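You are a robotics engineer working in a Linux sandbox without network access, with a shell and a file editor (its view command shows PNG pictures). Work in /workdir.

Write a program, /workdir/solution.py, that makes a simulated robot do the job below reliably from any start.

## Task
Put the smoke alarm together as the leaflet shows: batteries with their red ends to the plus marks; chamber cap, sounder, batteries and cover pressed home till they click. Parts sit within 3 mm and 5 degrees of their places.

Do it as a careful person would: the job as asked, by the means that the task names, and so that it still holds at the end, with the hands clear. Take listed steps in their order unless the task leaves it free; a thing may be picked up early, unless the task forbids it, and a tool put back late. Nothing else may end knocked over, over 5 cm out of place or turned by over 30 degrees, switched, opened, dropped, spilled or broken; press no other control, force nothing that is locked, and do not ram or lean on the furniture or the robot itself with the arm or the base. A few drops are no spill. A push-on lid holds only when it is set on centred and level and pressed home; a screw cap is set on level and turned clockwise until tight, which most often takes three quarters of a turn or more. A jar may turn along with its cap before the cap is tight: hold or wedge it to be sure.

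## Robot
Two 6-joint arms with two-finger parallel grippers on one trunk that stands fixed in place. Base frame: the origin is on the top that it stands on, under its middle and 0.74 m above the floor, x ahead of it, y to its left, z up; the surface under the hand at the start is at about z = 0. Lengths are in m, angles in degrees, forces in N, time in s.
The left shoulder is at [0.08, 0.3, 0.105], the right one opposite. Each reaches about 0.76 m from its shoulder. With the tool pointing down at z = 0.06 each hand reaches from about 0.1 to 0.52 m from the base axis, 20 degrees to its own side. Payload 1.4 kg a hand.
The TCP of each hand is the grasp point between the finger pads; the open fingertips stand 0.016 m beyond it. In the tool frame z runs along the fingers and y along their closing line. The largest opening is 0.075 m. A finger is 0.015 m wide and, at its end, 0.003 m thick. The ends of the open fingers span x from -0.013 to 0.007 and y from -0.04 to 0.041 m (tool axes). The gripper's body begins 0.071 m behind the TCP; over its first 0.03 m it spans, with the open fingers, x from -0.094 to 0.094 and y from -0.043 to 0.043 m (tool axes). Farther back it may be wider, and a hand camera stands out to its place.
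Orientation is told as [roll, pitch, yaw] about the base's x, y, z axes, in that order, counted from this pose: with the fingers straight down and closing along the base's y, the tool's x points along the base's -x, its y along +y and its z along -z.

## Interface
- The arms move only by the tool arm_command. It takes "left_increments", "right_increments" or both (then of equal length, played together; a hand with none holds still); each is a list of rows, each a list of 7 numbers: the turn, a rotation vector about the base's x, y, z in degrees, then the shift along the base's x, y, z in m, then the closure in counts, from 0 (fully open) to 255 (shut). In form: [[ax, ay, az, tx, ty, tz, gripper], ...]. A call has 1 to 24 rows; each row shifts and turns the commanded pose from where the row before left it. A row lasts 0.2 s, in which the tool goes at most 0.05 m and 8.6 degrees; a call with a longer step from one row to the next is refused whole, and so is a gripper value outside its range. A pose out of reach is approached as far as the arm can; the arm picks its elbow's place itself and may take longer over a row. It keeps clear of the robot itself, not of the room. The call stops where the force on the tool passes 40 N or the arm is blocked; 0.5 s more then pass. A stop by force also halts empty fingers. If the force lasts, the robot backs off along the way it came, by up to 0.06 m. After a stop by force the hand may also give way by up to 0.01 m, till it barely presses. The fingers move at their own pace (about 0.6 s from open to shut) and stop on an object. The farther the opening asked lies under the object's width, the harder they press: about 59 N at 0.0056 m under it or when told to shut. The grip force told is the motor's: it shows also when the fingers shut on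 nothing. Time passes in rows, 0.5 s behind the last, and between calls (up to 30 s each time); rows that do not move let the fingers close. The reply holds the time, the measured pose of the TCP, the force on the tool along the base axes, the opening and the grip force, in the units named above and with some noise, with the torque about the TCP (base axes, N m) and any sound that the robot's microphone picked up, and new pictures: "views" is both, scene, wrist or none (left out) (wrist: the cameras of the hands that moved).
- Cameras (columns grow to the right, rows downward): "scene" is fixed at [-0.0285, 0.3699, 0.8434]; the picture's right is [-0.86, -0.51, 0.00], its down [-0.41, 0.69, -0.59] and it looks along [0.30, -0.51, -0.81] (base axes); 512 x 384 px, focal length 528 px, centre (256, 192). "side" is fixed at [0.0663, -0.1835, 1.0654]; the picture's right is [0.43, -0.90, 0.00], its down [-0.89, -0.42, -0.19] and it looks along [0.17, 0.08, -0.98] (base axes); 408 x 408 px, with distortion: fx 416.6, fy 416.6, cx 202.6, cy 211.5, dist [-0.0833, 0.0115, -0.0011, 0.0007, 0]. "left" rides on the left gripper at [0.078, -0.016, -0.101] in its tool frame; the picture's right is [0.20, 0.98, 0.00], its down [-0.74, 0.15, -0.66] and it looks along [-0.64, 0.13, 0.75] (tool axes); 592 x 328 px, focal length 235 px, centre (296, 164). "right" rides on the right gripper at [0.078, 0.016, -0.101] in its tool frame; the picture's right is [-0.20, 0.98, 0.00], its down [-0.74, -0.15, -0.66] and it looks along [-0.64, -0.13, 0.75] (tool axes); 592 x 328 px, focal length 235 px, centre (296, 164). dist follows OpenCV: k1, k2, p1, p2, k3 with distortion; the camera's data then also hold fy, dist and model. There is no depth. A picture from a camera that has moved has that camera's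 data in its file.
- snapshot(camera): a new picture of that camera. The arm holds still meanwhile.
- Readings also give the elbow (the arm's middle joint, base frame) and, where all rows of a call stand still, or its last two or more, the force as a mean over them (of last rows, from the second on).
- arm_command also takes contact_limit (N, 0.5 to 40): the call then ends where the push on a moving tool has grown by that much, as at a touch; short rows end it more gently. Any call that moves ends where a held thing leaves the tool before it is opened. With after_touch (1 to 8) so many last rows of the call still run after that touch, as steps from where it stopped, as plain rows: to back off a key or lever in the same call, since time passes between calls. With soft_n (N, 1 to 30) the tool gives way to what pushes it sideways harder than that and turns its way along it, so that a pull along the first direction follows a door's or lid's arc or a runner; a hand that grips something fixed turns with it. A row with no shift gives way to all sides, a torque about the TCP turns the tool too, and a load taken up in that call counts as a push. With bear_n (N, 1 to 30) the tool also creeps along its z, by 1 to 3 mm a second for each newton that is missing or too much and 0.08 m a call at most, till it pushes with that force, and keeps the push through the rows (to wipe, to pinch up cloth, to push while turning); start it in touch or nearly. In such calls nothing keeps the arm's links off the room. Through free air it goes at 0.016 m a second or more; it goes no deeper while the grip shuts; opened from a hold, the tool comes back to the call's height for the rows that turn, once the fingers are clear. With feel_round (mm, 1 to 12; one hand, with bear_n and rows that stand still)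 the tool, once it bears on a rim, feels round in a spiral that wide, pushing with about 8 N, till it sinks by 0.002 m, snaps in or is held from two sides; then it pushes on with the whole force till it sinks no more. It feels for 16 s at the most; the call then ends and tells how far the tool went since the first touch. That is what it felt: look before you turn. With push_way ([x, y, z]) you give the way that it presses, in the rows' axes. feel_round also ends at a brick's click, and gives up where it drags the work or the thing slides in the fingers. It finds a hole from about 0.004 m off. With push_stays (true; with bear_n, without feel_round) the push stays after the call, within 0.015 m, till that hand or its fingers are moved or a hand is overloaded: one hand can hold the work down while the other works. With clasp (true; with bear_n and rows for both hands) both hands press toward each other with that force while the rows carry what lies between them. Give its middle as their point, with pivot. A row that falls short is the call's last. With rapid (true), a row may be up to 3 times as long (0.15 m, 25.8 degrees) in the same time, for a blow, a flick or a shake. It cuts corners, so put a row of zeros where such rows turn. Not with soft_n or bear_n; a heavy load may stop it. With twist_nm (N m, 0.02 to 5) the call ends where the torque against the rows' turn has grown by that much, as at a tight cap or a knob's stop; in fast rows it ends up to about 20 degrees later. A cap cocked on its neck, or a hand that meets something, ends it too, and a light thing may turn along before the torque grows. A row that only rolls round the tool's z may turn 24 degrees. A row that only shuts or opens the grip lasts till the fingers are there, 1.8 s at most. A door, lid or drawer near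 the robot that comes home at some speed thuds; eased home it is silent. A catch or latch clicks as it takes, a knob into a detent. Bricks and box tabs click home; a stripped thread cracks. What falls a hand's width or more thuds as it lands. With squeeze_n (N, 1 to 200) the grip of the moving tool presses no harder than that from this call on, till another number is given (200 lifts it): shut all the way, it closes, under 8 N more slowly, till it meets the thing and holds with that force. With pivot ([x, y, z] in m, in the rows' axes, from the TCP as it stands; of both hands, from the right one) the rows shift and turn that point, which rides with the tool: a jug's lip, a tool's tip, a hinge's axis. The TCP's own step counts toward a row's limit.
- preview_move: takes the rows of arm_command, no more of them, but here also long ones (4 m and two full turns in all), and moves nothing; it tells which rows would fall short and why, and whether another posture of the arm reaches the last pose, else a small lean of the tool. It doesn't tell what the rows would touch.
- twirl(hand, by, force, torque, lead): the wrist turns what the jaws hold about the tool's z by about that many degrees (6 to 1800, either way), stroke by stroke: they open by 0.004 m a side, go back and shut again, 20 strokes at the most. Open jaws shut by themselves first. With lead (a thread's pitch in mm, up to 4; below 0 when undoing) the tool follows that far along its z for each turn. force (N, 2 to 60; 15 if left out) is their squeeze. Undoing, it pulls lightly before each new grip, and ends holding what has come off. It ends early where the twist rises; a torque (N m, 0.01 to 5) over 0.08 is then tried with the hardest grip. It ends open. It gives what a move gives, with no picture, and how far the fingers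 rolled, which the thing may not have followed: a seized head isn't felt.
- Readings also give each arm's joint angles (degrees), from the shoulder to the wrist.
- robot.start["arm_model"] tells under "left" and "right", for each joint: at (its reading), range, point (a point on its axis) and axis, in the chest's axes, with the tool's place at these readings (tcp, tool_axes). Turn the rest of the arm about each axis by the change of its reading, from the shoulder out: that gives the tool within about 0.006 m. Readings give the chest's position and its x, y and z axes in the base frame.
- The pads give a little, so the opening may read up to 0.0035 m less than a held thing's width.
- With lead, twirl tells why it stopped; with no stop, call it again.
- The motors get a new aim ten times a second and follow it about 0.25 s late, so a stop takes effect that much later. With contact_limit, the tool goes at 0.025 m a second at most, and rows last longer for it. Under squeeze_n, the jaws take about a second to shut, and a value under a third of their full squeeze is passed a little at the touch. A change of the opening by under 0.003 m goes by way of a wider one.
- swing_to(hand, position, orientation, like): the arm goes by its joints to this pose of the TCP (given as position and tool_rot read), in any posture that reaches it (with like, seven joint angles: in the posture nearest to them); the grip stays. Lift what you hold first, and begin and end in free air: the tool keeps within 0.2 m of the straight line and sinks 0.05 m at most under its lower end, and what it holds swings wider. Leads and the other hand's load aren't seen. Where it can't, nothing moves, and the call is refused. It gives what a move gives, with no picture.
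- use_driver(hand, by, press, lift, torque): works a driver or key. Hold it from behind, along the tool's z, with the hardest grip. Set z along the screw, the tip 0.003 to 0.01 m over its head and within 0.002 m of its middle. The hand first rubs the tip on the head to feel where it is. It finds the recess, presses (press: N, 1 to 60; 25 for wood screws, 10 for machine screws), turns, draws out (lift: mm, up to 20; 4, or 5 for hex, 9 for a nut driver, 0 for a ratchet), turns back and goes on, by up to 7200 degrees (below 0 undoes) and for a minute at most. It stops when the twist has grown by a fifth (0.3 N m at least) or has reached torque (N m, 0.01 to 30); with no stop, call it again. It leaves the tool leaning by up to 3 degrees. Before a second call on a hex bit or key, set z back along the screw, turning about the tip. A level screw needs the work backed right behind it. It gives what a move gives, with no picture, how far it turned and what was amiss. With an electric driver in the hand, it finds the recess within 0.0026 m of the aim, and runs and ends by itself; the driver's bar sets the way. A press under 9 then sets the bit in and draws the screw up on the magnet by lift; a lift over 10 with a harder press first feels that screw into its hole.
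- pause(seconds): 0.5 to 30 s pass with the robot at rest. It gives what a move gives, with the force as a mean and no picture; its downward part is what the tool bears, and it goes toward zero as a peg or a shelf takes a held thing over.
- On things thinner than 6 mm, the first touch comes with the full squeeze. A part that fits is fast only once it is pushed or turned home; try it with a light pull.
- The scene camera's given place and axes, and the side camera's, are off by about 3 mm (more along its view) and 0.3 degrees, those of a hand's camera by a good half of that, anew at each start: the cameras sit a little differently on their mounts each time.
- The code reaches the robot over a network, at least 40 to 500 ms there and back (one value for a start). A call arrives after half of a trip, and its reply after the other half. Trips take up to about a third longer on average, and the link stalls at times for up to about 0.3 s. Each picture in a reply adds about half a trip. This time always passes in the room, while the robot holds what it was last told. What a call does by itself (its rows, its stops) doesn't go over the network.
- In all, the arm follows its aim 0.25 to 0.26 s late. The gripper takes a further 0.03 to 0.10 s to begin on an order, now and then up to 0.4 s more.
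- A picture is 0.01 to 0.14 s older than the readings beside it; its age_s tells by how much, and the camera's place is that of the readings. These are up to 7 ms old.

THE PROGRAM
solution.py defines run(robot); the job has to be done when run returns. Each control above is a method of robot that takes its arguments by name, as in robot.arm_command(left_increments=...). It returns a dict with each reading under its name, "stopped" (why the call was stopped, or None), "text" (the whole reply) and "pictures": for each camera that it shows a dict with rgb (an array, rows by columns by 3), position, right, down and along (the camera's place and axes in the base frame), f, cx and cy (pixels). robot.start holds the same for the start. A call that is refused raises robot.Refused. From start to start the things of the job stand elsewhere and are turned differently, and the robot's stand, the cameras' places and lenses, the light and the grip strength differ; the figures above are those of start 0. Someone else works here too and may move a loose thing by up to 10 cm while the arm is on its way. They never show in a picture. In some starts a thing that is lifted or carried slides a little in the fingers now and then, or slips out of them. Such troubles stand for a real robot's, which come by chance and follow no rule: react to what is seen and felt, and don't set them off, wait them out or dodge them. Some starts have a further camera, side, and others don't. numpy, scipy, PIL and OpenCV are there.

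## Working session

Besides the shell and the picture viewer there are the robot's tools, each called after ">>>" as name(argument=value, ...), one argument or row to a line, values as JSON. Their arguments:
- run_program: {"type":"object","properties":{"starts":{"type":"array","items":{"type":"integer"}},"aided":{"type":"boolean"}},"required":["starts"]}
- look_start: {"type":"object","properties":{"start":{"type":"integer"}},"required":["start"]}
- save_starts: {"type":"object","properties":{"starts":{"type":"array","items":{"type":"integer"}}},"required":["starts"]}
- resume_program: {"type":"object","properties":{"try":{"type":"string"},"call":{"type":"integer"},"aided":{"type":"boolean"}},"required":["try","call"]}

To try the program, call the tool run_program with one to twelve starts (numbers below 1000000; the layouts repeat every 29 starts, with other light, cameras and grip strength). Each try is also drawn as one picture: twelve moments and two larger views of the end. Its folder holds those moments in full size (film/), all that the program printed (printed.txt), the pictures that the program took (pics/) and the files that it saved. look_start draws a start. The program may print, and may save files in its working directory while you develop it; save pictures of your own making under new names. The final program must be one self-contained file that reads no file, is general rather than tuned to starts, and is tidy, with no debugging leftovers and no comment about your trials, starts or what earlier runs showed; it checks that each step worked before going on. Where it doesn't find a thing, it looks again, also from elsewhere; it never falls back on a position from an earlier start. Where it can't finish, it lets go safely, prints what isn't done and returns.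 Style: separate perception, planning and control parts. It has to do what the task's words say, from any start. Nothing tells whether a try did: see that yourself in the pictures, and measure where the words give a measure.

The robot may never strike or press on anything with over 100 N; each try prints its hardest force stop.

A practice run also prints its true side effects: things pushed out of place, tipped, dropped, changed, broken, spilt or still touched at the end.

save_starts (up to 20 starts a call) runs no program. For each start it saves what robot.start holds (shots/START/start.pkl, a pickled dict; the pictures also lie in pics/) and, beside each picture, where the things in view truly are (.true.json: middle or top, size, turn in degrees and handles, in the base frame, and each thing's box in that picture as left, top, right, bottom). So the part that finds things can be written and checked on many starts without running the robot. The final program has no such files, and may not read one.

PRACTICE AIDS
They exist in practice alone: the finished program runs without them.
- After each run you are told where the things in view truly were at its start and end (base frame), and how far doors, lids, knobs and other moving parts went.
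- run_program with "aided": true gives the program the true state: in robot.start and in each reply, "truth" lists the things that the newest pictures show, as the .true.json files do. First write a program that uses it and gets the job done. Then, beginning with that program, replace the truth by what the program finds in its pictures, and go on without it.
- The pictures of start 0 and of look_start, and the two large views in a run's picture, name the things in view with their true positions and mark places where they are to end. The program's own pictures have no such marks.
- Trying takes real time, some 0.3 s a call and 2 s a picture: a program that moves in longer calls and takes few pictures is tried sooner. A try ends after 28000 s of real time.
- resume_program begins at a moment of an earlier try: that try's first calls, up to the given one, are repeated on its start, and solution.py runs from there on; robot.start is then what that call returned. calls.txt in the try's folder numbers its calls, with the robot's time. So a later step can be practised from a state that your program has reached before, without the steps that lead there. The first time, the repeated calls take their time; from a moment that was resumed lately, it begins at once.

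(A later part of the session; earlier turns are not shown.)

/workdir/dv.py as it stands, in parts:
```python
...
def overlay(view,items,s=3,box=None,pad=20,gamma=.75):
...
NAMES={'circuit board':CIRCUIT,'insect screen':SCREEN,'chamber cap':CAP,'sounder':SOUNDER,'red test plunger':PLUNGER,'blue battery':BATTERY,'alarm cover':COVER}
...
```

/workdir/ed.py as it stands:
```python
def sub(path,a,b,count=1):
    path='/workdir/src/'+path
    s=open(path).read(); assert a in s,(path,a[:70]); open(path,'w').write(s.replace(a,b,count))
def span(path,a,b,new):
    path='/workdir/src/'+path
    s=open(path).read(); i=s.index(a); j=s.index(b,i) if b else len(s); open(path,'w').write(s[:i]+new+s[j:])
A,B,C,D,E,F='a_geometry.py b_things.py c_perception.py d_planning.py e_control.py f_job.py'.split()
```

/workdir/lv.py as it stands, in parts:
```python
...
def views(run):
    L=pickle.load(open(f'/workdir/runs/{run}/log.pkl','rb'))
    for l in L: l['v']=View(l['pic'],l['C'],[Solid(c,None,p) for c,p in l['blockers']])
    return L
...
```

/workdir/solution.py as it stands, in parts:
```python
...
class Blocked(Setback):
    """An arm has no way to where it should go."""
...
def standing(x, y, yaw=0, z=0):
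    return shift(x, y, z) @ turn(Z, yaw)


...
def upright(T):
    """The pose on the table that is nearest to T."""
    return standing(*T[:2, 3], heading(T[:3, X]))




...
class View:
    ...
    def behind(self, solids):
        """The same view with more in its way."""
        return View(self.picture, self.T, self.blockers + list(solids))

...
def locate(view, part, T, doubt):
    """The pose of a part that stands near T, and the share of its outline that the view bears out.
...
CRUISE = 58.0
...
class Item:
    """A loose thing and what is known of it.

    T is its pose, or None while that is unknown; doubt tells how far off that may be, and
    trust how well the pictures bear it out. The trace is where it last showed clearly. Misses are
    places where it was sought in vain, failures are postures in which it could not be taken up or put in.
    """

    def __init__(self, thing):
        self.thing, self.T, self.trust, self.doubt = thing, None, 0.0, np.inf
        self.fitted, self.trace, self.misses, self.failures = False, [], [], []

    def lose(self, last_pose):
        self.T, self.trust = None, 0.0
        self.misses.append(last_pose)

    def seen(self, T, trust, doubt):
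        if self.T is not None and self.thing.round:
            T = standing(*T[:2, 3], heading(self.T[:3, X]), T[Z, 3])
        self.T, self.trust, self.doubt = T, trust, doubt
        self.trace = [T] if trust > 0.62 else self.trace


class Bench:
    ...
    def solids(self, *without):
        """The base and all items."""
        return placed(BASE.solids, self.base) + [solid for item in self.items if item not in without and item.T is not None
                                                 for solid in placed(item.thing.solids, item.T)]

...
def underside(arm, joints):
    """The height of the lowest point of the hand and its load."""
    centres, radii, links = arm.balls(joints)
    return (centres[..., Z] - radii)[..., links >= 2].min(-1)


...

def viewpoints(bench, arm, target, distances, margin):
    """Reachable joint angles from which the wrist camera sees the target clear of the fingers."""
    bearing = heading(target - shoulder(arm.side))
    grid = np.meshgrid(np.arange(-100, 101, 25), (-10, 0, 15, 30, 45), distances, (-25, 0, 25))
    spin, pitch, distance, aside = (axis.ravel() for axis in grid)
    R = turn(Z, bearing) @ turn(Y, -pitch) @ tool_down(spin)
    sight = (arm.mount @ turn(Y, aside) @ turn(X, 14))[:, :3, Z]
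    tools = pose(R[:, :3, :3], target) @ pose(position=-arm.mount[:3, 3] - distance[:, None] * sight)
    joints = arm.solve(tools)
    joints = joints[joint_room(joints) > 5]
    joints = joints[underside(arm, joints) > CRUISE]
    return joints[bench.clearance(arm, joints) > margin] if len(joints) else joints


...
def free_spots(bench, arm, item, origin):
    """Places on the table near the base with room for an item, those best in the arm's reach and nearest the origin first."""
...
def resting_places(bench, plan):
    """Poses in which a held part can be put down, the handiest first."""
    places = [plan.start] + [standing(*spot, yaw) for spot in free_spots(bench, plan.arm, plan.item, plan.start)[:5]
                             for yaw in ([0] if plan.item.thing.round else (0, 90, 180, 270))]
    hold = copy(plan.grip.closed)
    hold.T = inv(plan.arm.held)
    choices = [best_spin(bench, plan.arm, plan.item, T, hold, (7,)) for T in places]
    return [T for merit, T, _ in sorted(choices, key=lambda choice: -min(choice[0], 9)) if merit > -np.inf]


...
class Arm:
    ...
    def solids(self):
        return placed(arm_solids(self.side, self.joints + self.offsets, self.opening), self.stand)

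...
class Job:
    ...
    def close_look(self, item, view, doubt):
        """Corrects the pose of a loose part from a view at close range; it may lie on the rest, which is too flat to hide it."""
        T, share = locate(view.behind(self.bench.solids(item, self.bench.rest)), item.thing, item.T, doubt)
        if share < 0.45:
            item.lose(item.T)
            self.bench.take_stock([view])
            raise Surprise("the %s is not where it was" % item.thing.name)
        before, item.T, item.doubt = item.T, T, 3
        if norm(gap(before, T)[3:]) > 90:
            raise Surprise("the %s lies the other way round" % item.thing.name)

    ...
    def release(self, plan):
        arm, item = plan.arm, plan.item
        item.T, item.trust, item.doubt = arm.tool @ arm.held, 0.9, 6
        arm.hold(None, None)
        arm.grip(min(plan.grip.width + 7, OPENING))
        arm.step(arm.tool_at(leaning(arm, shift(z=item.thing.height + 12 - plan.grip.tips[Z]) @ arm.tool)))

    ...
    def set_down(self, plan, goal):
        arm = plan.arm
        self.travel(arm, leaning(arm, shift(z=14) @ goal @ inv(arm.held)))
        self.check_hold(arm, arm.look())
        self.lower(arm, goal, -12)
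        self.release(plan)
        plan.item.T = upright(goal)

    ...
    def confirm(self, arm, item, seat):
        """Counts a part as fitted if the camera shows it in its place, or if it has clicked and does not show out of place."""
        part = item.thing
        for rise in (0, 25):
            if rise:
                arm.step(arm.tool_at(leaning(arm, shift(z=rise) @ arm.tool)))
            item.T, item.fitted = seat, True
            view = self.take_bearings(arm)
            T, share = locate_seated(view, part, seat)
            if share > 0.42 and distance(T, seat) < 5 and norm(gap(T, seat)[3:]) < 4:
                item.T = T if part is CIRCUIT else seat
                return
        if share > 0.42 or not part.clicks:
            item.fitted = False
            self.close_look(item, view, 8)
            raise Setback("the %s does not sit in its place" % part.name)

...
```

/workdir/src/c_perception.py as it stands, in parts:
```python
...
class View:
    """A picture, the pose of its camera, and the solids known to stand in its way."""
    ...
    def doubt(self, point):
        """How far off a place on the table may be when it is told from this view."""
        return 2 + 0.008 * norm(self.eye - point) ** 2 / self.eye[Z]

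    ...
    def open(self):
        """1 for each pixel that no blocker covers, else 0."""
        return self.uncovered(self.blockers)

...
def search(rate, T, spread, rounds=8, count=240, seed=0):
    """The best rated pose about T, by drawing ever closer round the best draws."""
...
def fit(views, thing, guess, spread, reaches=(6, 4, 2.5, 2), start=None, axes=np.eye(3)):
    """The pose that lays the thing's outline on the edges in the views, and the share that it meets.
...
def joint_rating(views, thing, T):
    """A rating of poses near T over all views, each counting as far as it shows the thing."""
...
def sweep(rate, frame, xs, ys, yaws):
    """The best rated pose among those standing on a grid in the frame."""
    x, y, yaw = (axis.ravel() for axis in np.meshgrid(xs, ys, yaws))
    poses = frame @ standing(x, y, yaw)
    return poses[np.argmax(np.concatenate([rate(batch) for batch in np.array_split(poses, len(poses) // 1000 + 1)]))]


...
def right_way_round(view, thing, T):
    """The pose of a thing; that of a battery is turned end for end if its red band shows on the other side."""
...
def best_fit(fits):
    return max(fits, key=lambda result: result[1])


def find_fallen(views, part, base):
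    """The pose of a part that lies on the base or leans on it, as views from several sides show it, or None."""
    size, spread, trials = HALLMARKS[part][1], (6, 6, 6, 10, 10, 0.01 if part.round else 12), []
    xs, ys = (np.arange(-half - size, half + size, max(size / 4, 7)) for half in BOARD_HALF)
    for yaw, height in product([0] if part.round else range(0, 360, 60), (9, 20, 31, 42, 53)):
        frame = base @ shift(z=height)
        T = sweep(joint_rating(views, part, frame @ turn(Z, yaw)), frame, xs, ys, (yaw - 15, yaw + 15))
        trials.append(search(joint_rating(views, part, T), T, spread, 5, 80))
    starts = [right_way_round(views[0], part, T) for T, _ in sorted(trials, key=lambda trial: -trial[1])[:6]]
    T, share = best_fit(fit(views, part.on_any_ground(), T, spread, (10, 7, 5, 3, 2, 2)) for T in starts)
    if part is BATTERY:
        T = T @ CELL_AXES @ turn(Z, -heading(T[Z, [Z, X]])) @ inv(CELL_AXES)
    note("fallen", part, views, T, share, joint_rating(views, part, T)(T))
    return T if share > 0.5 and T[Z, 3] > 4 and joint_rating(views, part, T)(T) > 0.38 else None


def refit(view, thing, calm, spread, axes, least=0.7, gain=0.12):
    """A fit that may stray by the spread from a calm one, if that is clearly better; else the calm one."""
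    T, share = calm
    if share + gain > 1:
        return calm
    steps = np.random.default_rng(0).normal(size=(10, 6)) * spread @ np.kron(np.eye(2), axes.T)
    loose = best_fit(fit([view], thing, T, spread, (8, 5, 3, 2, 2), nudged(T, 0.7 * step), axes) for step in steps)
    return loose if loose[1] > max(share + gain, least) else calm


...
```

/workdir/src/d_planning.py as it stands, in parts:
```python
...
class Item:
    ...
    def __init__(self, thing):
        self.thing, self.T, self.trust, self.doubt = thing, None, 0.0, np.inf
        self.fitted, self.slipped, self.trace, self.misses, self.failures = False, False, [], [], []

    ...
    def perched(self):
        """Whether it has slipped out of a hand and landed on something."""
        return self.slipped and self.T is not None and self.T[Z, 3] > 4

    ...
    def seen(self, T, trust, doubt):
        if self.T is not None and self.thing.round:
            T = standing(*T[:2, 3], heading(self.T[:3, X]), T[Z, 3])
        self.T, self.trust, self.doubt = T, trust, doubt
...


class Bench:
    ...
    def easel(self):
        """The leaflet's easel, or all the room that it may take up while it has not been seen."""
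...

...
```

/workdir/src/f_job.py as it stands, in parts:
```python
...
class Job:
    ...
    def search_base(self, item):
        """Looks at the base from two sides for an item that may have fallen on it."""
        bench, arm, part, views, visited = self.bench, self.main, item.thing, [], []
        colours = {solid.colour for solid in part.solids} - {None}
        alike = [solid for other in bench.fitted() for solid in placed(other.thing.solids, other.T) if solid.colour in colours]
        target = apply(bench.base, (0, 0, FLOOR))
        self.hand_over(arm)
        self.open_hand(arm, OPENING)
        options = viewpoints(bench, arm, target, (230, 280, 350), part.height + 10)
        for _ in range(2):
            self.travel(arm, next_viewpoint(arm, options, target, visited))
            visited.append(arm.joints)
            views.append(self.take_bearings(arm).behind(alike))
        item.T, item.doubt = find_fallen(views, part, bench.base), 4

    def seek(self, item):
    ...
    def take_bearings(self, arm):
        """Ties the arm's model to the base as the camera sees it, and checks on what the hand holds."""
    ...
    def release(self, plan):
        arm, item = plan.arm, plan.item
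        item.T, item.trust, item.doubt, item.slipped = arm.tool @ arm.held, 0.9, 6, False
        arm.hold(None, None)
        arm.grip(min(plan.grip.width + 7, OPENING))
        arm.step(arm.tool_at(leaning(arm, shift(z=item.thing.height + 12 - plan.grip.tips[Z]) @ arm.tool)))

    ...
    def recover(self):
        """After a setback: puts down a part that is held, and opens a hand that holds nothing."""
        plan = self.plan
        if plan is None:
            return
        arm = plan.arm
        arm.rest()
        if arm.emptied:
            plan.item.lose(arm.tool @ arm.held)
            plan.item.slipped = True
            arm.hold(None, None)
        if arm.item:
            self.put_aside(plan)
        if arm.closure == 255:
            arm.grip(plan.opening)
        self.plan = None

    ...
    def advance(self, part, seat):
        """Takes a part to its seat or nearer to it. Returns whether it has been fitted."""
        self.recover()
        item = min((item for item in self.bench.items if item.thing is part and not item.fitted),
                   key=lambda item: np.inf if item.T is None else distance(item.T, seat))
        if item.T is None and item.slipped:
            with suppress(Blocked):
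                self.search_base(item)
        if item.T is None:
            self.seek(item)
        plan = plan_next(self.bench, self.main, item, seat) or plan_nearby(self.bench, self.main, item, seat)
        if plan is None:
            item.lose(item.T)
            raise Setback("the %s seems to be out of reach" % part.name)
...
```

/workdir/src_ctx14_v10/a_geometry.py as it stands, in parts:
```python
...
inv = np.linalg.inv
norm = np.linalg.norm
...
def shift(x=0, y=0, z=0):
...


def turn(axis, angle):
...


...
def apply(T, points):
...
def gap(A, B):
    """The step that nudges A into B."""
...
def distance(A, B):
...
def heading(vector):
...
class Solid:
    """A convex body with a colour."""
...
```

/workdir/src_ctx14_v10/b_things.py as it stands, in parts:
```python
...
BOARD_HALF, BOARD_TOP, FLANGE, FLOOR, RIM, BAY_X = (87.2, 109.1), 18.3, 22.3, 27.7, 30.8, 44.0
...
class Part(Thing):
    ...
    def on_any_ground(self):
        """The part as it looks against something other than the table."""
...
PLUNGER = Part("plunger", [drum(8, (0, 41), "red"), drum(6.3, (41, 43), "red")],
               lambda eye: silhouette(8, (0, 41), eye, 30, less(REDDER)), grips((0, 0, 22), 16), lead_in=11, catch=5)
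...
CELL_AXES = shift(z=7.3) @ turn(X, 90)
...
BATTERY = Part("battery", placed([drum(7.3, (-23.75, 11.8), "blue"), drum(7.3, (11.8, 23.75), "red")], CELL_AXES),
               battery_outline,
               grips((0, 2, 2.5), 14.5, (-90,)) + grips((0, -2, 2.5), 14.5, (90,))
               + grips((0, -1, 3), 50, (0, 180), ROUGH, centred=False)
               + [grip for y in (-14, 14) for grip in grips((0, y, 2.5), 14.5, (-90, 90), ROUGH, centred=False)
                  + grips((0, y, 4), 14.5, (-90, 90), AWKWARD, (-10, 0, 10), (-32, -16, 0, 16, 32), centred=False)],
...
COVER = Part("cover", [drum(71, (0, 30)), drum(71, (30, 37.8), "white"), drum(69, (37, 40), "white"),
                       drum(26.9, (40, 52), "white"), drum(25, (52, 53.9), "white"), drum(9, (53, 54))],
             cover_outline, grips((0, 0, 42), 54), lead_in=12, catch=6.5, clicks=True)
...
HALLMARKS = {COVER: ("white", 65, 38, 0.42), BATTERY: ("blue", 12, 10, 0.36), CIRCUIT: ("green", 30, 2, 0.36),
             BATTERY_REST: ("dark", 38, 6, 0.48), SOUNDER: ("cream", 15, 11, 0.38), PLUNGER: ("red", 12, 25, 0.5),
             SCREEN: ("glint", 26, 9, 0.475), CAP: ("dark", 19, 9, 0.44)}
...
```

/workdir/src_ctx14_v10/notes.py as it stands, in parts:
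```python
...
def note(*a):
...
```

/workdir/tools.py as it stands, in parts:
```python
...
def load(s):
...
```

View /workdir/tmp/a.png

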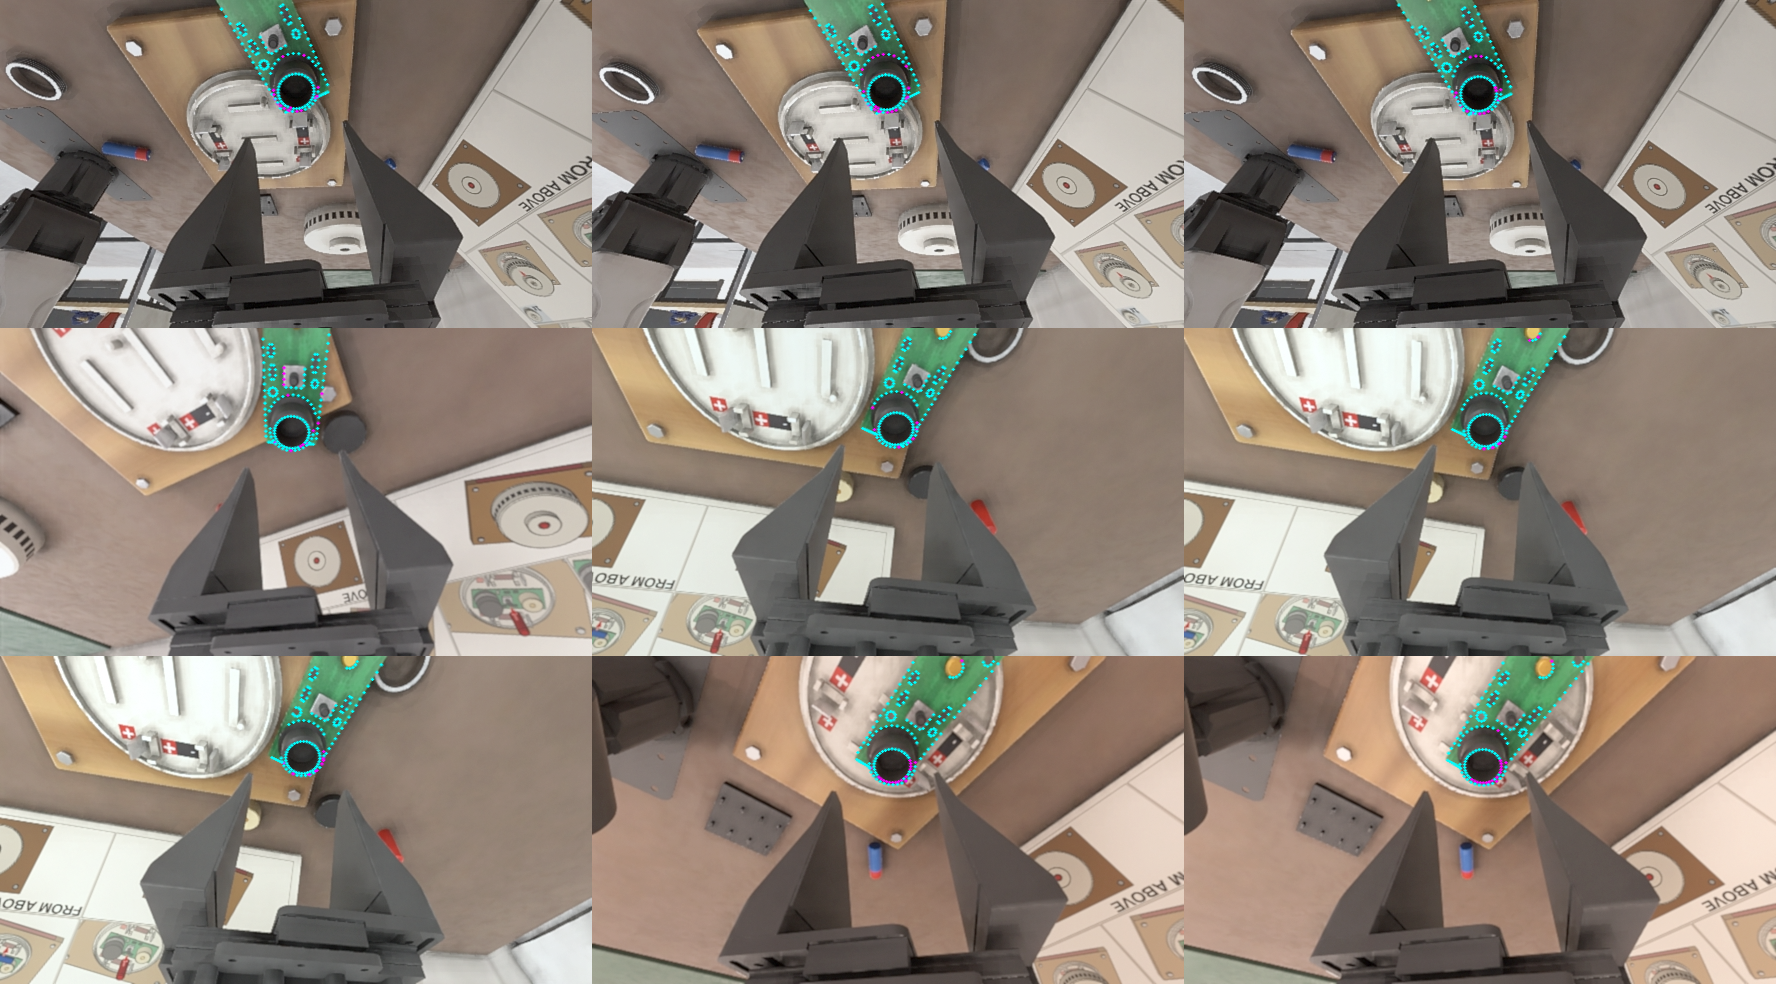

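```bash
cd /workdir && python3 - <<'E'
from ed import *
sub(D,'''    places where it was sought in vain, failures are postures in which it could not be taken up or put in.
''','''    places where it was sought in vain, failures are postures in which it could not be taken up or put in.
    It is astray from the moment it slips or fails to sit until it has been set down on the table again.
''')
sub(D,'self.fitted, self.slipped,','self.fitted, self.astray,')
sub(D,'''        """Whether it has slipped out of a hand and landed on something."""
        return self.slipped and self.T is not None and self.T[Z, 3] > 4''','''        """Whether it has gone astray and lies on something."""
        return self.astray and not self.fitted and self.T is not None and self.T[Z, 3] > 4''')
sub(D,'''    places = [plan.start] + [standing(*spot, yaw) for spot in free_spots(bench, plan.arm, plan.item, plan.start)[:5]
                             for yaw in ([0] if plan.item.thing.round else (0, 90, 180, 270))]''','''    places = [plan.start] * (not plan.item.astray) + [
        standing(*spot, yaw) for spot in free_spots(bench, plan.arm, plan.item, plan.start)[:5]
        for yaw in ([0] if plan.item.thing.round else (0, 90, 180, 270))]''')
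sub(F,"item.T, item.trust, item.doubt, item.slipped = arm.tool @ arm.held, 0.9, 6, False","item.T, item.trust, item.doubt = arm.tool @ arm.held, 0.9, 6")
sub(F,"        plan.item.T = upright(goal)","        plan.item.T, plan.item.astray = upright(goal), False")
sub(F,"plan.item.slipped = True","plan.item.astray = True")
sub(F,"item.T is None and item.slipped","item.T is None and item.astray")
sub(F,"            item.fitted = False\n","            item.fitted, item.astray = False, True\n")
sub(F,'''        options = viewpoints(bench, arm, target, (230, 280, 350), part.height + 10)
''','''        options = viewpoints(bench, arm, target, (230, 280, 350), 15, CRUISE + part.height)
        if not len(options):
            raise Blocked("there is no place for the %s camera to look from" % arm.name)
''')
sub(D,"def viewpoints(bench, arm, target, distances, margin):","def viewpoints(bench, arm, target, distances, margin, height=CRUISE):")
sub(D,"    joints = joints[underside(arm, joints) > CRUISE]\n    return joints[bench","    joints = joints[underside(arm, joints) > height]\n    return joints[bench")
sub(F,'''        """Corrects the pose of a loose part from a view at close range; it may lie on the rest, which is too flat to hide it."""
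        T, share = locate(view.behind(self.bench.solids(item, self.bench.rest)), item.thing, item.T, doubt)
''','''        """Corrects the pose of a loose part from a view at close range; what it may lie on does not mask it."""
        hindered = view.behind(self.bench.solids(item, self.bench.rest))
        if item.perched:
            hindered.open = view.open
        T, share = locate(hindered, item.thing, item.T, doubt)
''')
sub(C,"return T if share > 0.5 and T[Z, 3] > 4","return T if share > 0.58 and T[Z, 3] > 4")
E
cp tmp/drop_test.py solution.py
```

```text
(no output)
```

>>> run_program(
  starts=[14,22,532,534,554,555],
  aided=true,
)

```text
start 14: the program ran to its end; ended at 742 s after 515 calls; force stops 0; side effects: none; picture: runs/088_start14/film.png
truly, at the start (base frame, m): circuit board middle [0.298, -0.008, 0.013], turned -21.0 degrees; insect screen middle [0.125, -0.17, 0.005], turned 54.0 degrees; red test plunger middle [0.184, 0.115, 0.022], turned -47.0 degrees; chamber cap middle [0.408, -0.063, 0.006], turned -72.0 degrees; sounder middle [0.307, -0.084, 0.008], turned -126.0 degrees; blue battery middle [0.144, -0.269, 0.007], turned -21.0 degrees; blue battery middle [0.452, -0.335, 0.007], turned -131.0 degrees; alarm cover middle [0.414, -0.497, 0.027], turned -86.0 degrees; battery rest middle [0.265, -0.425, 0.006], turned -90.0 degrees; leaflet middle [0.622, -0.217, 0.133], turned -93.0 degrees
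truly, at the end (base frame, m): circuit board middle [0.321, -0.241, 0.043], turned -90.0 degrees; red test plunger middle [0.321, -0.241, 0.058], turned 57.0 degrees; chamber cap middle [0.321, -0.273, 0.053], turned -88.0 degrees; sounder middle [0.32, -0.209, 0.04], turned -139.0 degrees; blue battery middle [0.364, -0.24, 0.037], turned -90.0 degrees; blue battery middle [0.276, -0.24, 0.037], turned -91.0 degrees; alarm cover middle [0.32, -0.24, 0.049], turned -82.0 degrees; battery rest middle [0.259, -0.443, 0.006], turned -111.0 degrees

start 22: the program ran to its end; ended at 895 s after 538 calls; force stops 0; side effects: none; picture: runs/088_start22/film.png
truly, at the start (base frame, m): circuit board middle [0.372, 0.02, 0.013], turned -47.0 degrees; insect screen middle [0.123, -0.125, 0.005], turned -135.0 degrees; red test plunger middle [0.468, -0.251, 0.022], turned 135.0 degrees; chamber cap middle [0.435, -0.095, 0.006], turned 68.0 degrees; sounder middle [0.363, 0.171, 0.008], turned 173.0 degrees; blue battery middle [0.213, -0.026, 0.007], turned -165.0 degrees; blue battery middle [0.19, -0.418, 0.007], turned -105.0 degrees; alarm cover middle [0.348, -0.537, 0.027], turned 20.0 degrees; battery rest middle [0.265, -0.375, 0.006], turned -90.0 degrees; leaflet middle [0.621, -0.069, 0.133], turned -89.0 degrees
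truly, at the end (base frame, m): circuit board middle [0.319, -0.189, 0.043], turned -90.0 degrees; insect screen middle [0.319, -0.222, 0.042], turned -151.0 degrees; red test plunger middle [0.319, -0.19, 0.058], turned 150.0 degrees; chamber cap middle [0.319, -0.221, 0.053], turned 52.0 degrees; sounder middle [0.319, -0.157, 0.04], turned -67.0 degrees; blue battery middle [0.276, -0.19, 0.037], turned -90.0 degrees; blue battery middle [0.364, -0.19, 0.037], turned -90.0 degrees; alarm cover middle [0.315, -0.37, 0.038], turned 91.0 degrees; battery rest middle [0.254, -0.401, 0.006], turned -114.0 degrees

start 532: the program ran to its end; ended at 765 s after 483 calls; force stops 0; side effects: none; picture: runs/088_start532/film.png
truly, at the start (base frame, m): circuit board middle [0.218, 0.448, 0.013], turned 26.0 degrees; insect screen middle [0.279, 0.357, 0.005], turned 91.0 degrees; red test plunger middle [0.44, 0.423, 0.022], turned 62.0 degrees; chamber cap middle [0.416, 0.351, 0.006], turned -22.0 degrees; sounder middle [0.435, 0.262, 0.008], turned 80.0 degrees; blue battery middle [0.176, 0.334, 0.007], turned 135.0 degrees; blue battery middle [0.136, 0.03, 0.007], turned -4.0 degrees; alarm cover middle [0.318, -0.146, 0.027], turned 178.0 degrees; leaflet middle [0.577, 0.119, 0.133], turned -93.0 degrees; battery rest middle [0.265, 0.025, 0.006], turned -90.0 degrees; white pizza box lid flap middle [0.21, -0.682, 0.002], turned to 0.0 degrees (shut 90.0, open 0.0)
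truly, at the end (base frame, m): circuit board middle [0.32, 0.21, 0.043], turned -89.0 degrees; insect screen middle [0.321, 0.177, 0.042], turned 1.0 degrees; red test plunger middle [0.321, 0.21, 0.058], turned -45.0 degrees; chamber cap middle [0.321, 0.178, 0.053], turned -67.0 degrees; sounder middle [0.32, 0.242, 0.04], turned 65.0 degrees; blue battery middle [0.276, 0.21, 0.037], turned -90.0 degrees; alarm cover middle [0.32, 0.21, 0.049], turned -142.0 degrees; battery rest middle [0.265, 0.025, 0.006], turned -90.0 degrees; white pizza box lid flap middle [0.21, -0.682, 0.002], turned to 0.0 degrees (shut 90.0, open 0.0); leaflet middle [0.577, 0.119, 0.133], turned -93.0 degrees
truly, parts that move: white pizza box lid flap turns from 90 (shut) to 0 (open) degrees: 0 at the start, 0 to 0 on the way, 0 at the end

start 534: the program ran to its end; ended at 794 s after 508 calls; force stops 0; side effects: none; picture: runs/088_start534/film.png
truly, at the start (base frame, m): circuit board middle [0.189, 0.034, 0.013], turned -156.0 degrees; insect screen middle [0.046, -0.175, 0.005], turned -90.0 degrees; red test plunger middle [0.101, -0.063, 0.022], turned 109.0 degrees; chamber cap middle [0.329, 0.036, 0.006], turned -162.0 degrees; sounder middle [0.082, 0.09, 0.008], turned 163.0 degrees; blue battery middle [0.242, -0.445, 0.007], turned 151.0 degrees; blue battery middle [0.304, -0.337, 0.007], turned -52.0 degrees; alarm cover middle [0.296, -0.591, 0.027], turned 160.0 degrees; leaflet middle [0.519, -0.107, 0.133], turned -88.0 degrees; battery rest middle [0.165, -0.375, 0.006], turned -90.0 degrees
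truly, at the end (base frame, m): red test plunger middle [0.22, -0.19, 0.058], turned 111.0 degrees; chamber cap middle [0.22, -0.223, 0.053], turned 169.0 degrees; blue battery middle [0.176, -0.19, 0.037], turned -91.0 degrees; alarm cover middle [0.22, -0.19, 0.049], turned -15.0 degrees; battery rest middle [0.165, -0.375, 0.006], turned -90.0 degrees; leaflet middle [0.522, -0.107, 0.133], turned -88.0 degrees

start 554: the program ran to its end; ended at 675 s after 444 calls; force stops 0; side effects: none; picture: runs/088_start554/film.png
truly, at the start (base frame, m): circuit board middle [0.294, 0.001, 0.013], turned -66.0 degrees; insect screen middle [0.184, -0.26, 0.005], turned -83.0 degrees; red test plunger middle [0.177, 0.164, 0.022], turned -141.0 degrees; chamber cap middle [0.44, 0.053, 0.006], turned -121.0 degrees; sounder middle [0.452, -0.339, 0.008], turned 1.0 degrees; blue battery middle [0.428, -0.398, 0.007], turned 68.0 degrees; blue battery middle [0.332, -0.425, 0.011], turned 127.0 degrees; alarm cover middle [0.427, -0.658, 0.027], turned -21.0 degrees; battery rest middle [0.317, -0.478, 0.006], turned -78.0 degrees; leaflet middle [0.603, -0.144, 0.133], turned -87.0 degrees
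truly, at the end (base frame, m): circuit board middle [0.319, -0.241, 0.043], turned -90.0 degrees; red test plunger middle [0.319, -0.24, 0.058], turned -8.0 degrees; chamber cap middle [0.319, -0.273, 0.053], turned 90.0 degrees; sounder middle [0.319, -0.209, 0.04], turned -29.0 degrees; blue battery middle [0.276, -0.24, 0.037], turned -90.0 degrees; blue battery middle [0.364, -0.24, 0.037], turned -90.0 degrees; alarm cover middle [0.32, -0.24, 0.049], turned -40.0 degrees; battery rest middle [0.311, -0.513, 0.006], turned -86.0 degrees

start 555: the program ran to its end; ended at 751 s after 482 calls; force stops 0; side effects: none; picture: runs/088_start555/film.png
truly, at the start (base frame, m): circuit board middle [0.48, 0.015, 0.013], turned 166.0 degrees; insect screen middle [0.144, -0.084, 0.005], turned -27.0 degrees; red test plunger middle [0.457, -0.073, 0.022], turned 55.0 degrees; chamber cap middle [0.343, 0.083, 0.006], turned -125.0 degrees; sounder middle [0.328, 0.151, 0.008], turned -165.0 degrees; blue battery middle [0.282, -0.044, 0.007], turned 102.0 degrees; blue battery middle [0.126, -0.156, 0.007], turned 21.0 degrees; alarm cover middle [0.379, -0.525, 0.027], turned -91.0 degrees; battery rest middle [0.265, -0.375, 0.006], turned -90.0 degrees; leaflet middle [0.618, -0.268, 0.133], turned -90.0 degrees
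truly, at the end (base frame, m): circuit board middle [0.32, -0.191, 0.043], turned -90.0 degrees; red test plunger middle [0.32, -0.191, 0.058], turned 91.0 degrees; chamber cap middle [0.32, -0.223, 0.053], turned 8.0 degrees; sounder middle [0.32, -0.159, 0.04], turned 164.0 degrees; blue battery middle [0.276, -0.19, 0.037], turned -90.0 degrees; blue battery middle [0.364, -0.19, 0.037], turned -90.0 degrees; alarm cover middle [0.32, -0.19, 0.049], turned -166.0 degrees; battery rest middle [0.243, -0.393, 0.006], turned -93.0 degrees; leaflet middle [0.621, -0.268, 0.133], turned -91.0 degrees
```

```bash
cd /workdir && cp tmp/built_v10.py solution.py; for d in runs/088_*; do echo $d; grep -E "DROP|fallen|Setback|GAVE|DONE" $d/dev.txt | grep -v "on purpose" | cut -c1-170; done
```

```text
runs/088_start14
DROP circuit board [17. 90. 70.]
48 fallen circuit board [32.5 86.9 34.1] yaw -17 tilt 5 share 0.87 rating 0.81 true [33.5 86.1 33. ] yaw -18.0 tilt 6 span [18. 48.] cpu 16
221 Setback: the battery is not where it was 
DROP battery [51. -2. 64.]
312 fallen battery [99.3 85.7 61. ] yaw 135 tilt 3 share 0.57 rating 0.24 true [185.4  77.2   7. ] yaw 139.0 tilt 119 span [-3. 17.] cpu 40
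DROP battery [-44.  21.  66.]
373 fallen battery [-27.4 -26.5  38.3] yaw 84 tilt 1 share 0.67 rating 0.89 true [-26.2 -26.5  36. ] yaw 87.0 tilt 136 span [24. 48.] cpu 48
DROP cover [  6. -79.  97.]
473 fallen cover [   7.3 -175.8   39.9] yaw -105 tilt 8 share 0.96 rating 0.92 true [   5.9 -176.7   38. ] yaw -52.0 tilt 9 span [-2. 79.] cpu 61
DONE
runs/088_start22
DROP circuit board [ 58. 108.  81.]
43 fallen circuit board [ 58.5 109.1  30.6] yaw -66 tilt 1 share 0.74 rating 0.73 true [ 56.8 107.6  31. ] yaw -67.0 tilt 0 span [18. 44.] cpu 17
DROP battery [26. 40. 65.]
281 fallen battery [29.7 43.8 37.8] yaw -95 tilt 8 share 0.72 rating 0.80 true [28.  41.5 38. ] yaw -97.0 tilt 25 span [27. 48.] cpu 40
DROP battery [-59.  58.  65.]
329 fallen battery [-76.1  57.9  26.4] yaw -143 tilt 1 share 0.90 rating 0.81 true [-77.1  57.3  25. ] yaw -143.0 tilt 153 span [15. 35.] cpu 54
DROP cover [ 24. -95.  97.]
433 fallen cover [   2.7 -138.3   60.7] yaw -105 tilt 15 share 0.26 rating 0.45 true [  -5.6 -180.6   38. ] yaw 91.0 tilt 9 span [-4. 81.] cpu 62
439 Setback: the cover is not where it was 
446 fallen cover [   0.3 -138.3   66.4] yaw -107 tilt 15 share 0.26 rating 0.33 true [  -5.6 -180.6   38. ] yaw 91.0 tilt 9 span [-4. 81.] cpu 64
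457 Setback: the cover is not where it was 
464 fallen cover [   1.3 -129.3   65.7] yaw -103 tilt 29 share 0.31 rating 0.29 true [  -5.6 -180.6   38. ] yaw 91.0 tilt 9 span [-4. 81.] cpu 68
481 Setback: the cover is not where it was 
488 fallen cover [  17.3 -149.7   46. ] yaw -103 tilt 14 share 0.23 rating 0.42 true [  -5.6 -180.6   38. ] yaw 91.0 tilt 9 span [-4. 81.] cpu 72
499 Setback: the cover is not where it was 
506 fallen cover [  17.1 -149.4   46.1] yaw -103 tilt 17 share 0.25 rating 0.42 true [  -5.6 -180.6   38. ] yaw 91.0 tilt 9 span [-4. 81.] cpu 76
516 Setback: the cover is not where it was 
523 fallen cover [   5.6 -130.4   67.3] yaw -104 tilt 22 share 0.23 rating 0.35 true [  -5.6 -180.6   38. ] yaw 91.0 tilt 9 span [-4. 81.] cpu 79
534 Setback: the cover is not where it was 
GAVE UP the cover could not be fitted
DONE
runs/088_start532
DROP circuit board [ 3. 42. 65.]
44 fallen circuit board [ 2.9 33.9 48.8] yaw -69 tilt 8 share 0.86 rating 0.86 true [ 1.6 34.8 48. ] yaw -69.0 tilt 8 span [27. 69.] cpu 17
DROP battery [-63.  81.  73.]
278 fallen battery [-60.8  77.8  25.3] yaw -151 tilt 1 share 0.86 rating 0.82 true [-62.3  78.   25. ] yaw -151.0 tilt 2 span [18. 33.] cpu 39
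DROP battery [-62.  72.  60.]
304 fallen battery [-59.2  68.7  25. ] yaw -143 tilt 1 share 0.69 rating 0.92 true [-61.3  69.   25. ] yaw -144.0 tilt 5 span [17. 33.] cpu 45
370 Setback: the cover lies otherwise than thought 
DROP cover [-58. -91.  95.]
438 fallen cover [-52.5 -74.1  54.7] yaw -75 tilt 25 share 0.76 rating 0.84 true [-53.7 -72.   55. ] yaw 102.0 tilt 25 span [-11. 121.] cpu 59
DONE
runs/088_start534
DROP circuit board [11. 67. 79.]
44 fallen circuit board [ 3.2 69.  44.2] yaw -128 tilt 1 share 0.78 rating 0.82 true [ 4.7 67.9 44. ] yaw -128.0 tilt 0 span [31. 57.] cpu 16
DROP battery [ 71. -53.  65.]
270 fallen battery [-57.8 -45.6  25.8] yaw 39 tilt 15 share 0.46 rating 0.12 true [45.  -1.5 37. ] yaw -90.0 tilt 2 span [30. 45.] cpu 37
276 Setback: there is no room for the hand at the battery 
DROP battery [ 50. -11. 107.]
329 fallen battery [-28.2  -5.3  38.4] yaw -172 tilt 25 share 0.45 rating 0.24 true [45.  -1.5 37. ] yaw -90.0 tilt 2 span [30. 45.] cpu 74
DROP cover [101. -84. 100.]
428 fallen cover [152.1  40.5  91.7] yaw -105 tilt 13 share 0.78 rating 0.68 true [ 105.9 -102.1   38. ] yaw -120.0 tilt 9 span [-1. 76.] cpu 83
431 Setback: the cover is not where it was 
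439 fallen cover [152.1  39.7  90.9] yaw -105 tilt 14 share 0.83 rating 0.58 true [ 105.9 -102.1   38. ] yaw -120.0 tilt 9 span [-1. 76.] cpu 86
442 Setback: the cover is not where it was 
450 fallen cover [104.9 -98.8  40.5] yaw -104 tilt 8 share 0.70 rating 0.79 true [ 105.9 -102.1   38. ] yaw -120.0 tilt 9 span [-1. 76.] cpu 89
DONE
runs/088_start554
DROP circuit board [ 9. 32. 65.]
43 fallen circuit board [10.2 25.9 48.1] yaw -92 tilt 9 share 0.84 rating 0.82 true [ 9.2 25.2 47. ] yaw -92.0 tilt 8 span [27. 68.] cpu 17
DROP battery [ 49. -61.  63.]
288 fallen battery [-104.8  -88.4   12.7] yaw 57 tilt 12 share 0.77 rating 0.14 true [43.3 -0.7 37. ] yaw -90.0 tilt 23 span [28. 47.] cpu 38
DROP battery [-51.  -3.  63.]
322 fallen battery [-41.3  -0.7  44.3] yaw -80 tilt 10 share 0.85 rating 0.90 true [-41.7  -3.   43. ] yaw -81.0 tilt 53 span [27. 59.] cpu 44
378 Setback: the cover is not where it was 
DROP cover [  -6. -137.   98.]
405 fallen cover [  -4.  -165.7   39.1] yaw -105 tilt 8 share 0.94 rating 0.90 true [  -4.  -166.9   37. ] yaw -11.0 tilt 8 span [-2. 76.] cpu 51
DONE
runs/088_start555
DROP circuit board [ 87.  36. 105.]
45 fallen circuit board [124.2  21.8  24.7] yaw 49 tilt 11 share 0.64 rating 0.82 true [124.7  24.1  24. ] yaw 53.0 tilt 12 span [ 0. 47.] cpu 17
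233 Setback: the battery is not where it was 
DROP battery [48. 70. 66.]
301 fallen battery [-96.4  29.9  16.4] yaw 88 tilt 1 share 0.72 rating 0.13 true [44.1  0.6 37. ] yaw -90.0 tilt 1 span [30. 45.] cpu 39
DROP battery [-82. -28.  64.]
356 fallen battery [-78.4 -25.5  26. ] yaw -90 tilt 1 share 0.83 rating 0.77 true [-78.3 -28.7  25. ] yaw -90.0 tilt 95 span [17. 33.] cpu 49
DROP cover [ 27. -75. 104.]
445 fallen cover [  20.3 -147.2   40.9] yaw -106 tilt 10 share 0.94 rating 0.89 true [  23.  -147.8   39. ] yaw -121.0 tilt 10 span [-5. 83.] cpu 56
DONE
```

```bash
cd /workdir && python3 - <<'E'
from ed import *
span(C,'def find_fallen','def refit','''def locate_fallen(views, part, frame, halves):
    """The pose of a part that lies on something or leans on it, and the share of its outline that the views bear out.

    It is sought over and round a rectangle on the table. The share is zero where it, or the colours, leave a doubt.
    """
    size, spread, trials = HALLMARKS[part][1], (6, 6, 6, 10, 10, 0.01 if part.round else 12), []
    xs, ys = (np.arange(-half - size, half + size, max(size / 4, 7)) for half in halves)
    for yaws, height in product([[0]] if part.round else np.arange(0, 360, 30).reshape(-1, 2), (9, 20, 31, 42, 53)):
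        level = frame @ shift(z=height)
        T = sweep(joint_rating(views, part, level @ turn(Z, np.mean(yaws))), level, xs, ys, yaws)
        trials.append(search(joint_rating(views, part, T), T, spread, 5, 80))
    starts = [right_way_round(views[0], part, T) for T, _ in sorted(trials, key=lambda trial: -trial[1])[:6]]
    T, share = best_fit(fit(views, part.on_any_ground(), T, spread, (10, 7, 5, 3, 2, 2)) for T in starts)
    if part is BATTERY:
        T = T @ CELL_AXES @ turn(Z, -heading(T[Z, [Z, X]])) @ inv(CELL_AXES)
    note("fallen", part, views, T, share, joint_rating(views, part, T)(T))
    return T, share * (share > 0.58 and joint_rating(views, part, T)(T) > 0.38)


''')
sub(F,'''            views.append(self.take_bearings(arm).behind(alike))
        item.T, item.doubt = find_fallen(views, part, bench.base), 4
''','''            views.append(self.take_bearings(arm).behind(alike + [bench.easel()]))
        T, share = locate_fallen(views, part, bench.base, BOARD_HALF)
        if share and T[Z, 3] > 4:
            item.seen(T, share, 4)
''')
sub(F,'''        T, share = locate(hindered, item.thing, item.T, doubt)
''','''        T, share = locate(hindered, item.thing, item.T, doubt)
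        if item.astray and doubt > 5 and share < 0.7:
            T, share = best_fit([(T, share), locate_fallen([view], item.thing, upright(item.T), (15, 15))])
''')
E
grep -n "def upright" -A4 src/a_geometry.py
cat > y2.py <<'E'
from dv import *
from y1 import mk
E
sed -i 's/^ims=\[\]/if __name__!="__main__": glob.glob_=0\nims=[]/' y1.py
cat > y2.py <<'E'
from dv import *
def mk(e):
    B=[]
    for c,p in e['blockers']:
        s=Solid.__new__(Solid);s.corners,s.planes,s.colour=c.astype(float),p.astype(float),None;B.append(s)
    return B
ims=[]
for d in sorted(glob.glob('runs/088_*')):
    L=pickle.load(open(d+'/log.pkl','rb'))
    for k,e in enumerate(L):
        if e['tag']=='look' and not e['seated'] and e['share']<.7:
            th=NAMES.get(e['name']) or dict(battery=BATTERY,cover=COVER,plunger=PLUNGER)[e['name']]
            v=View(e['pic'],e['C'],mk(e));t=time.time()
            T,sh=locate_fallen([v],th,upright(e['guess']),(15,15))
            tt=[x for x in e['truth'] if NAMES.get(x['name']) is th];tt=min(tt,key=lambda t:norm(1000*np.array(t['centre'])-T[:3,3])) if tt else None
            print(d,e['n'],e['name'],'%.2f'%e['share'],gap(e['guess'],T),'%.2f'%sh,tt and (apply(T,(0,0,th.height/2))-1000*np.array(tt['centre']),tt['tilt']),'%.1fs'%(time.time()-t))
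            ims.append(overlay(v,[(th,T)],1))
ims=ims[:12]
while len(ims)%3: ims.append(0*ims[0])
cv2.imwrite('tmp/a.png',np.vstack([np.hstack(ims[i:i+3]) for i in range(0,len(ims),3)])[...,::-1])
E
python3 y2.py
```

```text
88:def upright(T):
89-    """The pose on the table that is nearest to T."""
90-    return standing(*T[:2, 3], heading(T[:3, X]))
91-
92-
runs/088_start14 221 battery 0.09 [-11.89  49.99   7.19   1.67  -1.42   1.29] 0.80 (array([-1.92, -3.5 , 10.75]), 150) 0.8s
runs/088_start22 439 cover 0.22 [-6.87 15.17  8.63  7.29  4.34  0.46] 0.95 (array([-2.19, -3.73, -2.66]), 9) 0.3s
runs/088_start22 457 cover 0.32 [-7.86  6.86  9.21  7.4   4.44  0.35] 0.94 (array([-2.68, -3.74, -2.1 ]), 9) 0.3s
runs/088_start22 481 cover 0.27 [-1.86  7.62  8.56  7.14  4.42  0.54] 0.92 (array([-2.63, -3.23, -2.73]), 9) 0.3s
runs/088_start22 499 cover 0.31 [-7.89 11.11  8.87  7.28  4.37  0.29] 0.93 (array([-2.28, -3.59, -2.42]), 9) 0.3s
runs/088_start22 516 cover 0.27 [-16.3    1.65   9.31   7.22   4.54   0.82] 0.93 (array([-2.23, -2.3 , -1.99]), 9) 0.3s
runs/088_start22 534 cover 0.31 [-6.13  6.88  8.57  7.4   4.36  0.46] 0.90 (array([-2.42, -4.41, -2.73]), 9) 0.3s
runs/088_start534 431 cover 0.00 [ 84.65  -6.97 -40.04  12.24   6.2   -1.77] 0.00 (array([132.32, 130.31,  13.81]), 9) 0.3s
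runs/088_start534 442 cover 0.00 [ 90.87  -9.28 -44.72  13.51   9.47  -2.17] 0.00 (array([140.01, 126.66,   7.83]), 9) 0.3s
runs/088_start554 378 cover 0.00 [-52.84  16.57  -1.27  37.81  10.13  -0.37] 0.00 (array([ 28.69, -59.3 ,  -7.32]), 0) 0.3s
runs/088_start555 233 battery 0.11 [ 42.4   13.94  37.79   0.41   0.87 107.75] 0.73 (array([-28.38, -37.25,  37.59]), 28) 0.8s
```

View /workdir/tmp/a.png

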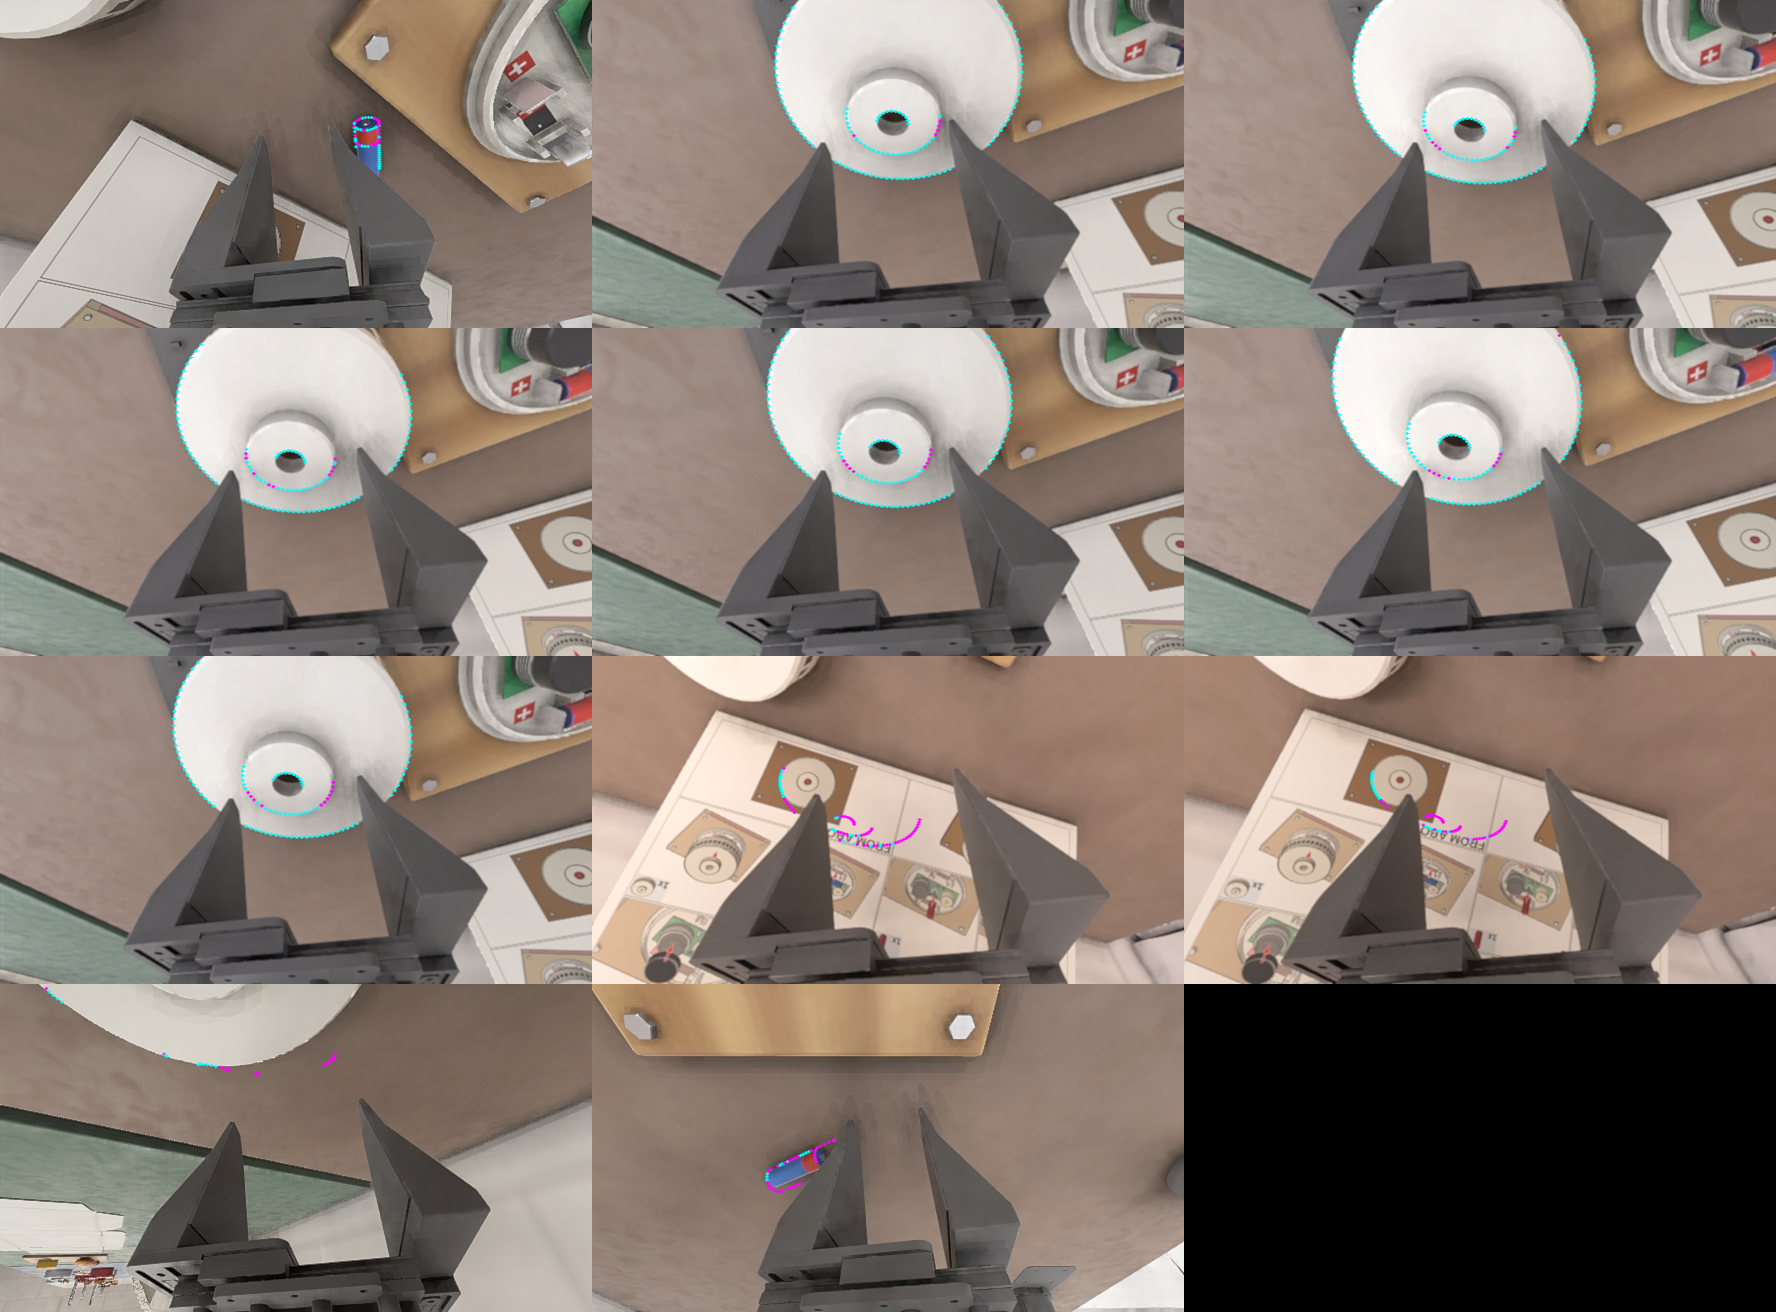

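```bash
cd /workdir && grep -n "def distance" -A3 src/a_geometry.py; python3 - <<'E'
from ed import *
sub(F,'''            T, share = best_fit([(T, share), locate_fallen([view], item.thing, upright(item.T), (15, 15))])
''','''            tilted, proof = locate_fallen([view], item.thing, upright(item.T), (15, 15))
            T, share = best_fit([(T, share), (tilted, proof * (distance(tilted, item.T) < 25))])
''')
E
cp tmp/drop_test.py solution.py
```

```text
80:def distance(A, B):
81-    return norm((A - B)[:3, 3])
82-
83-
```

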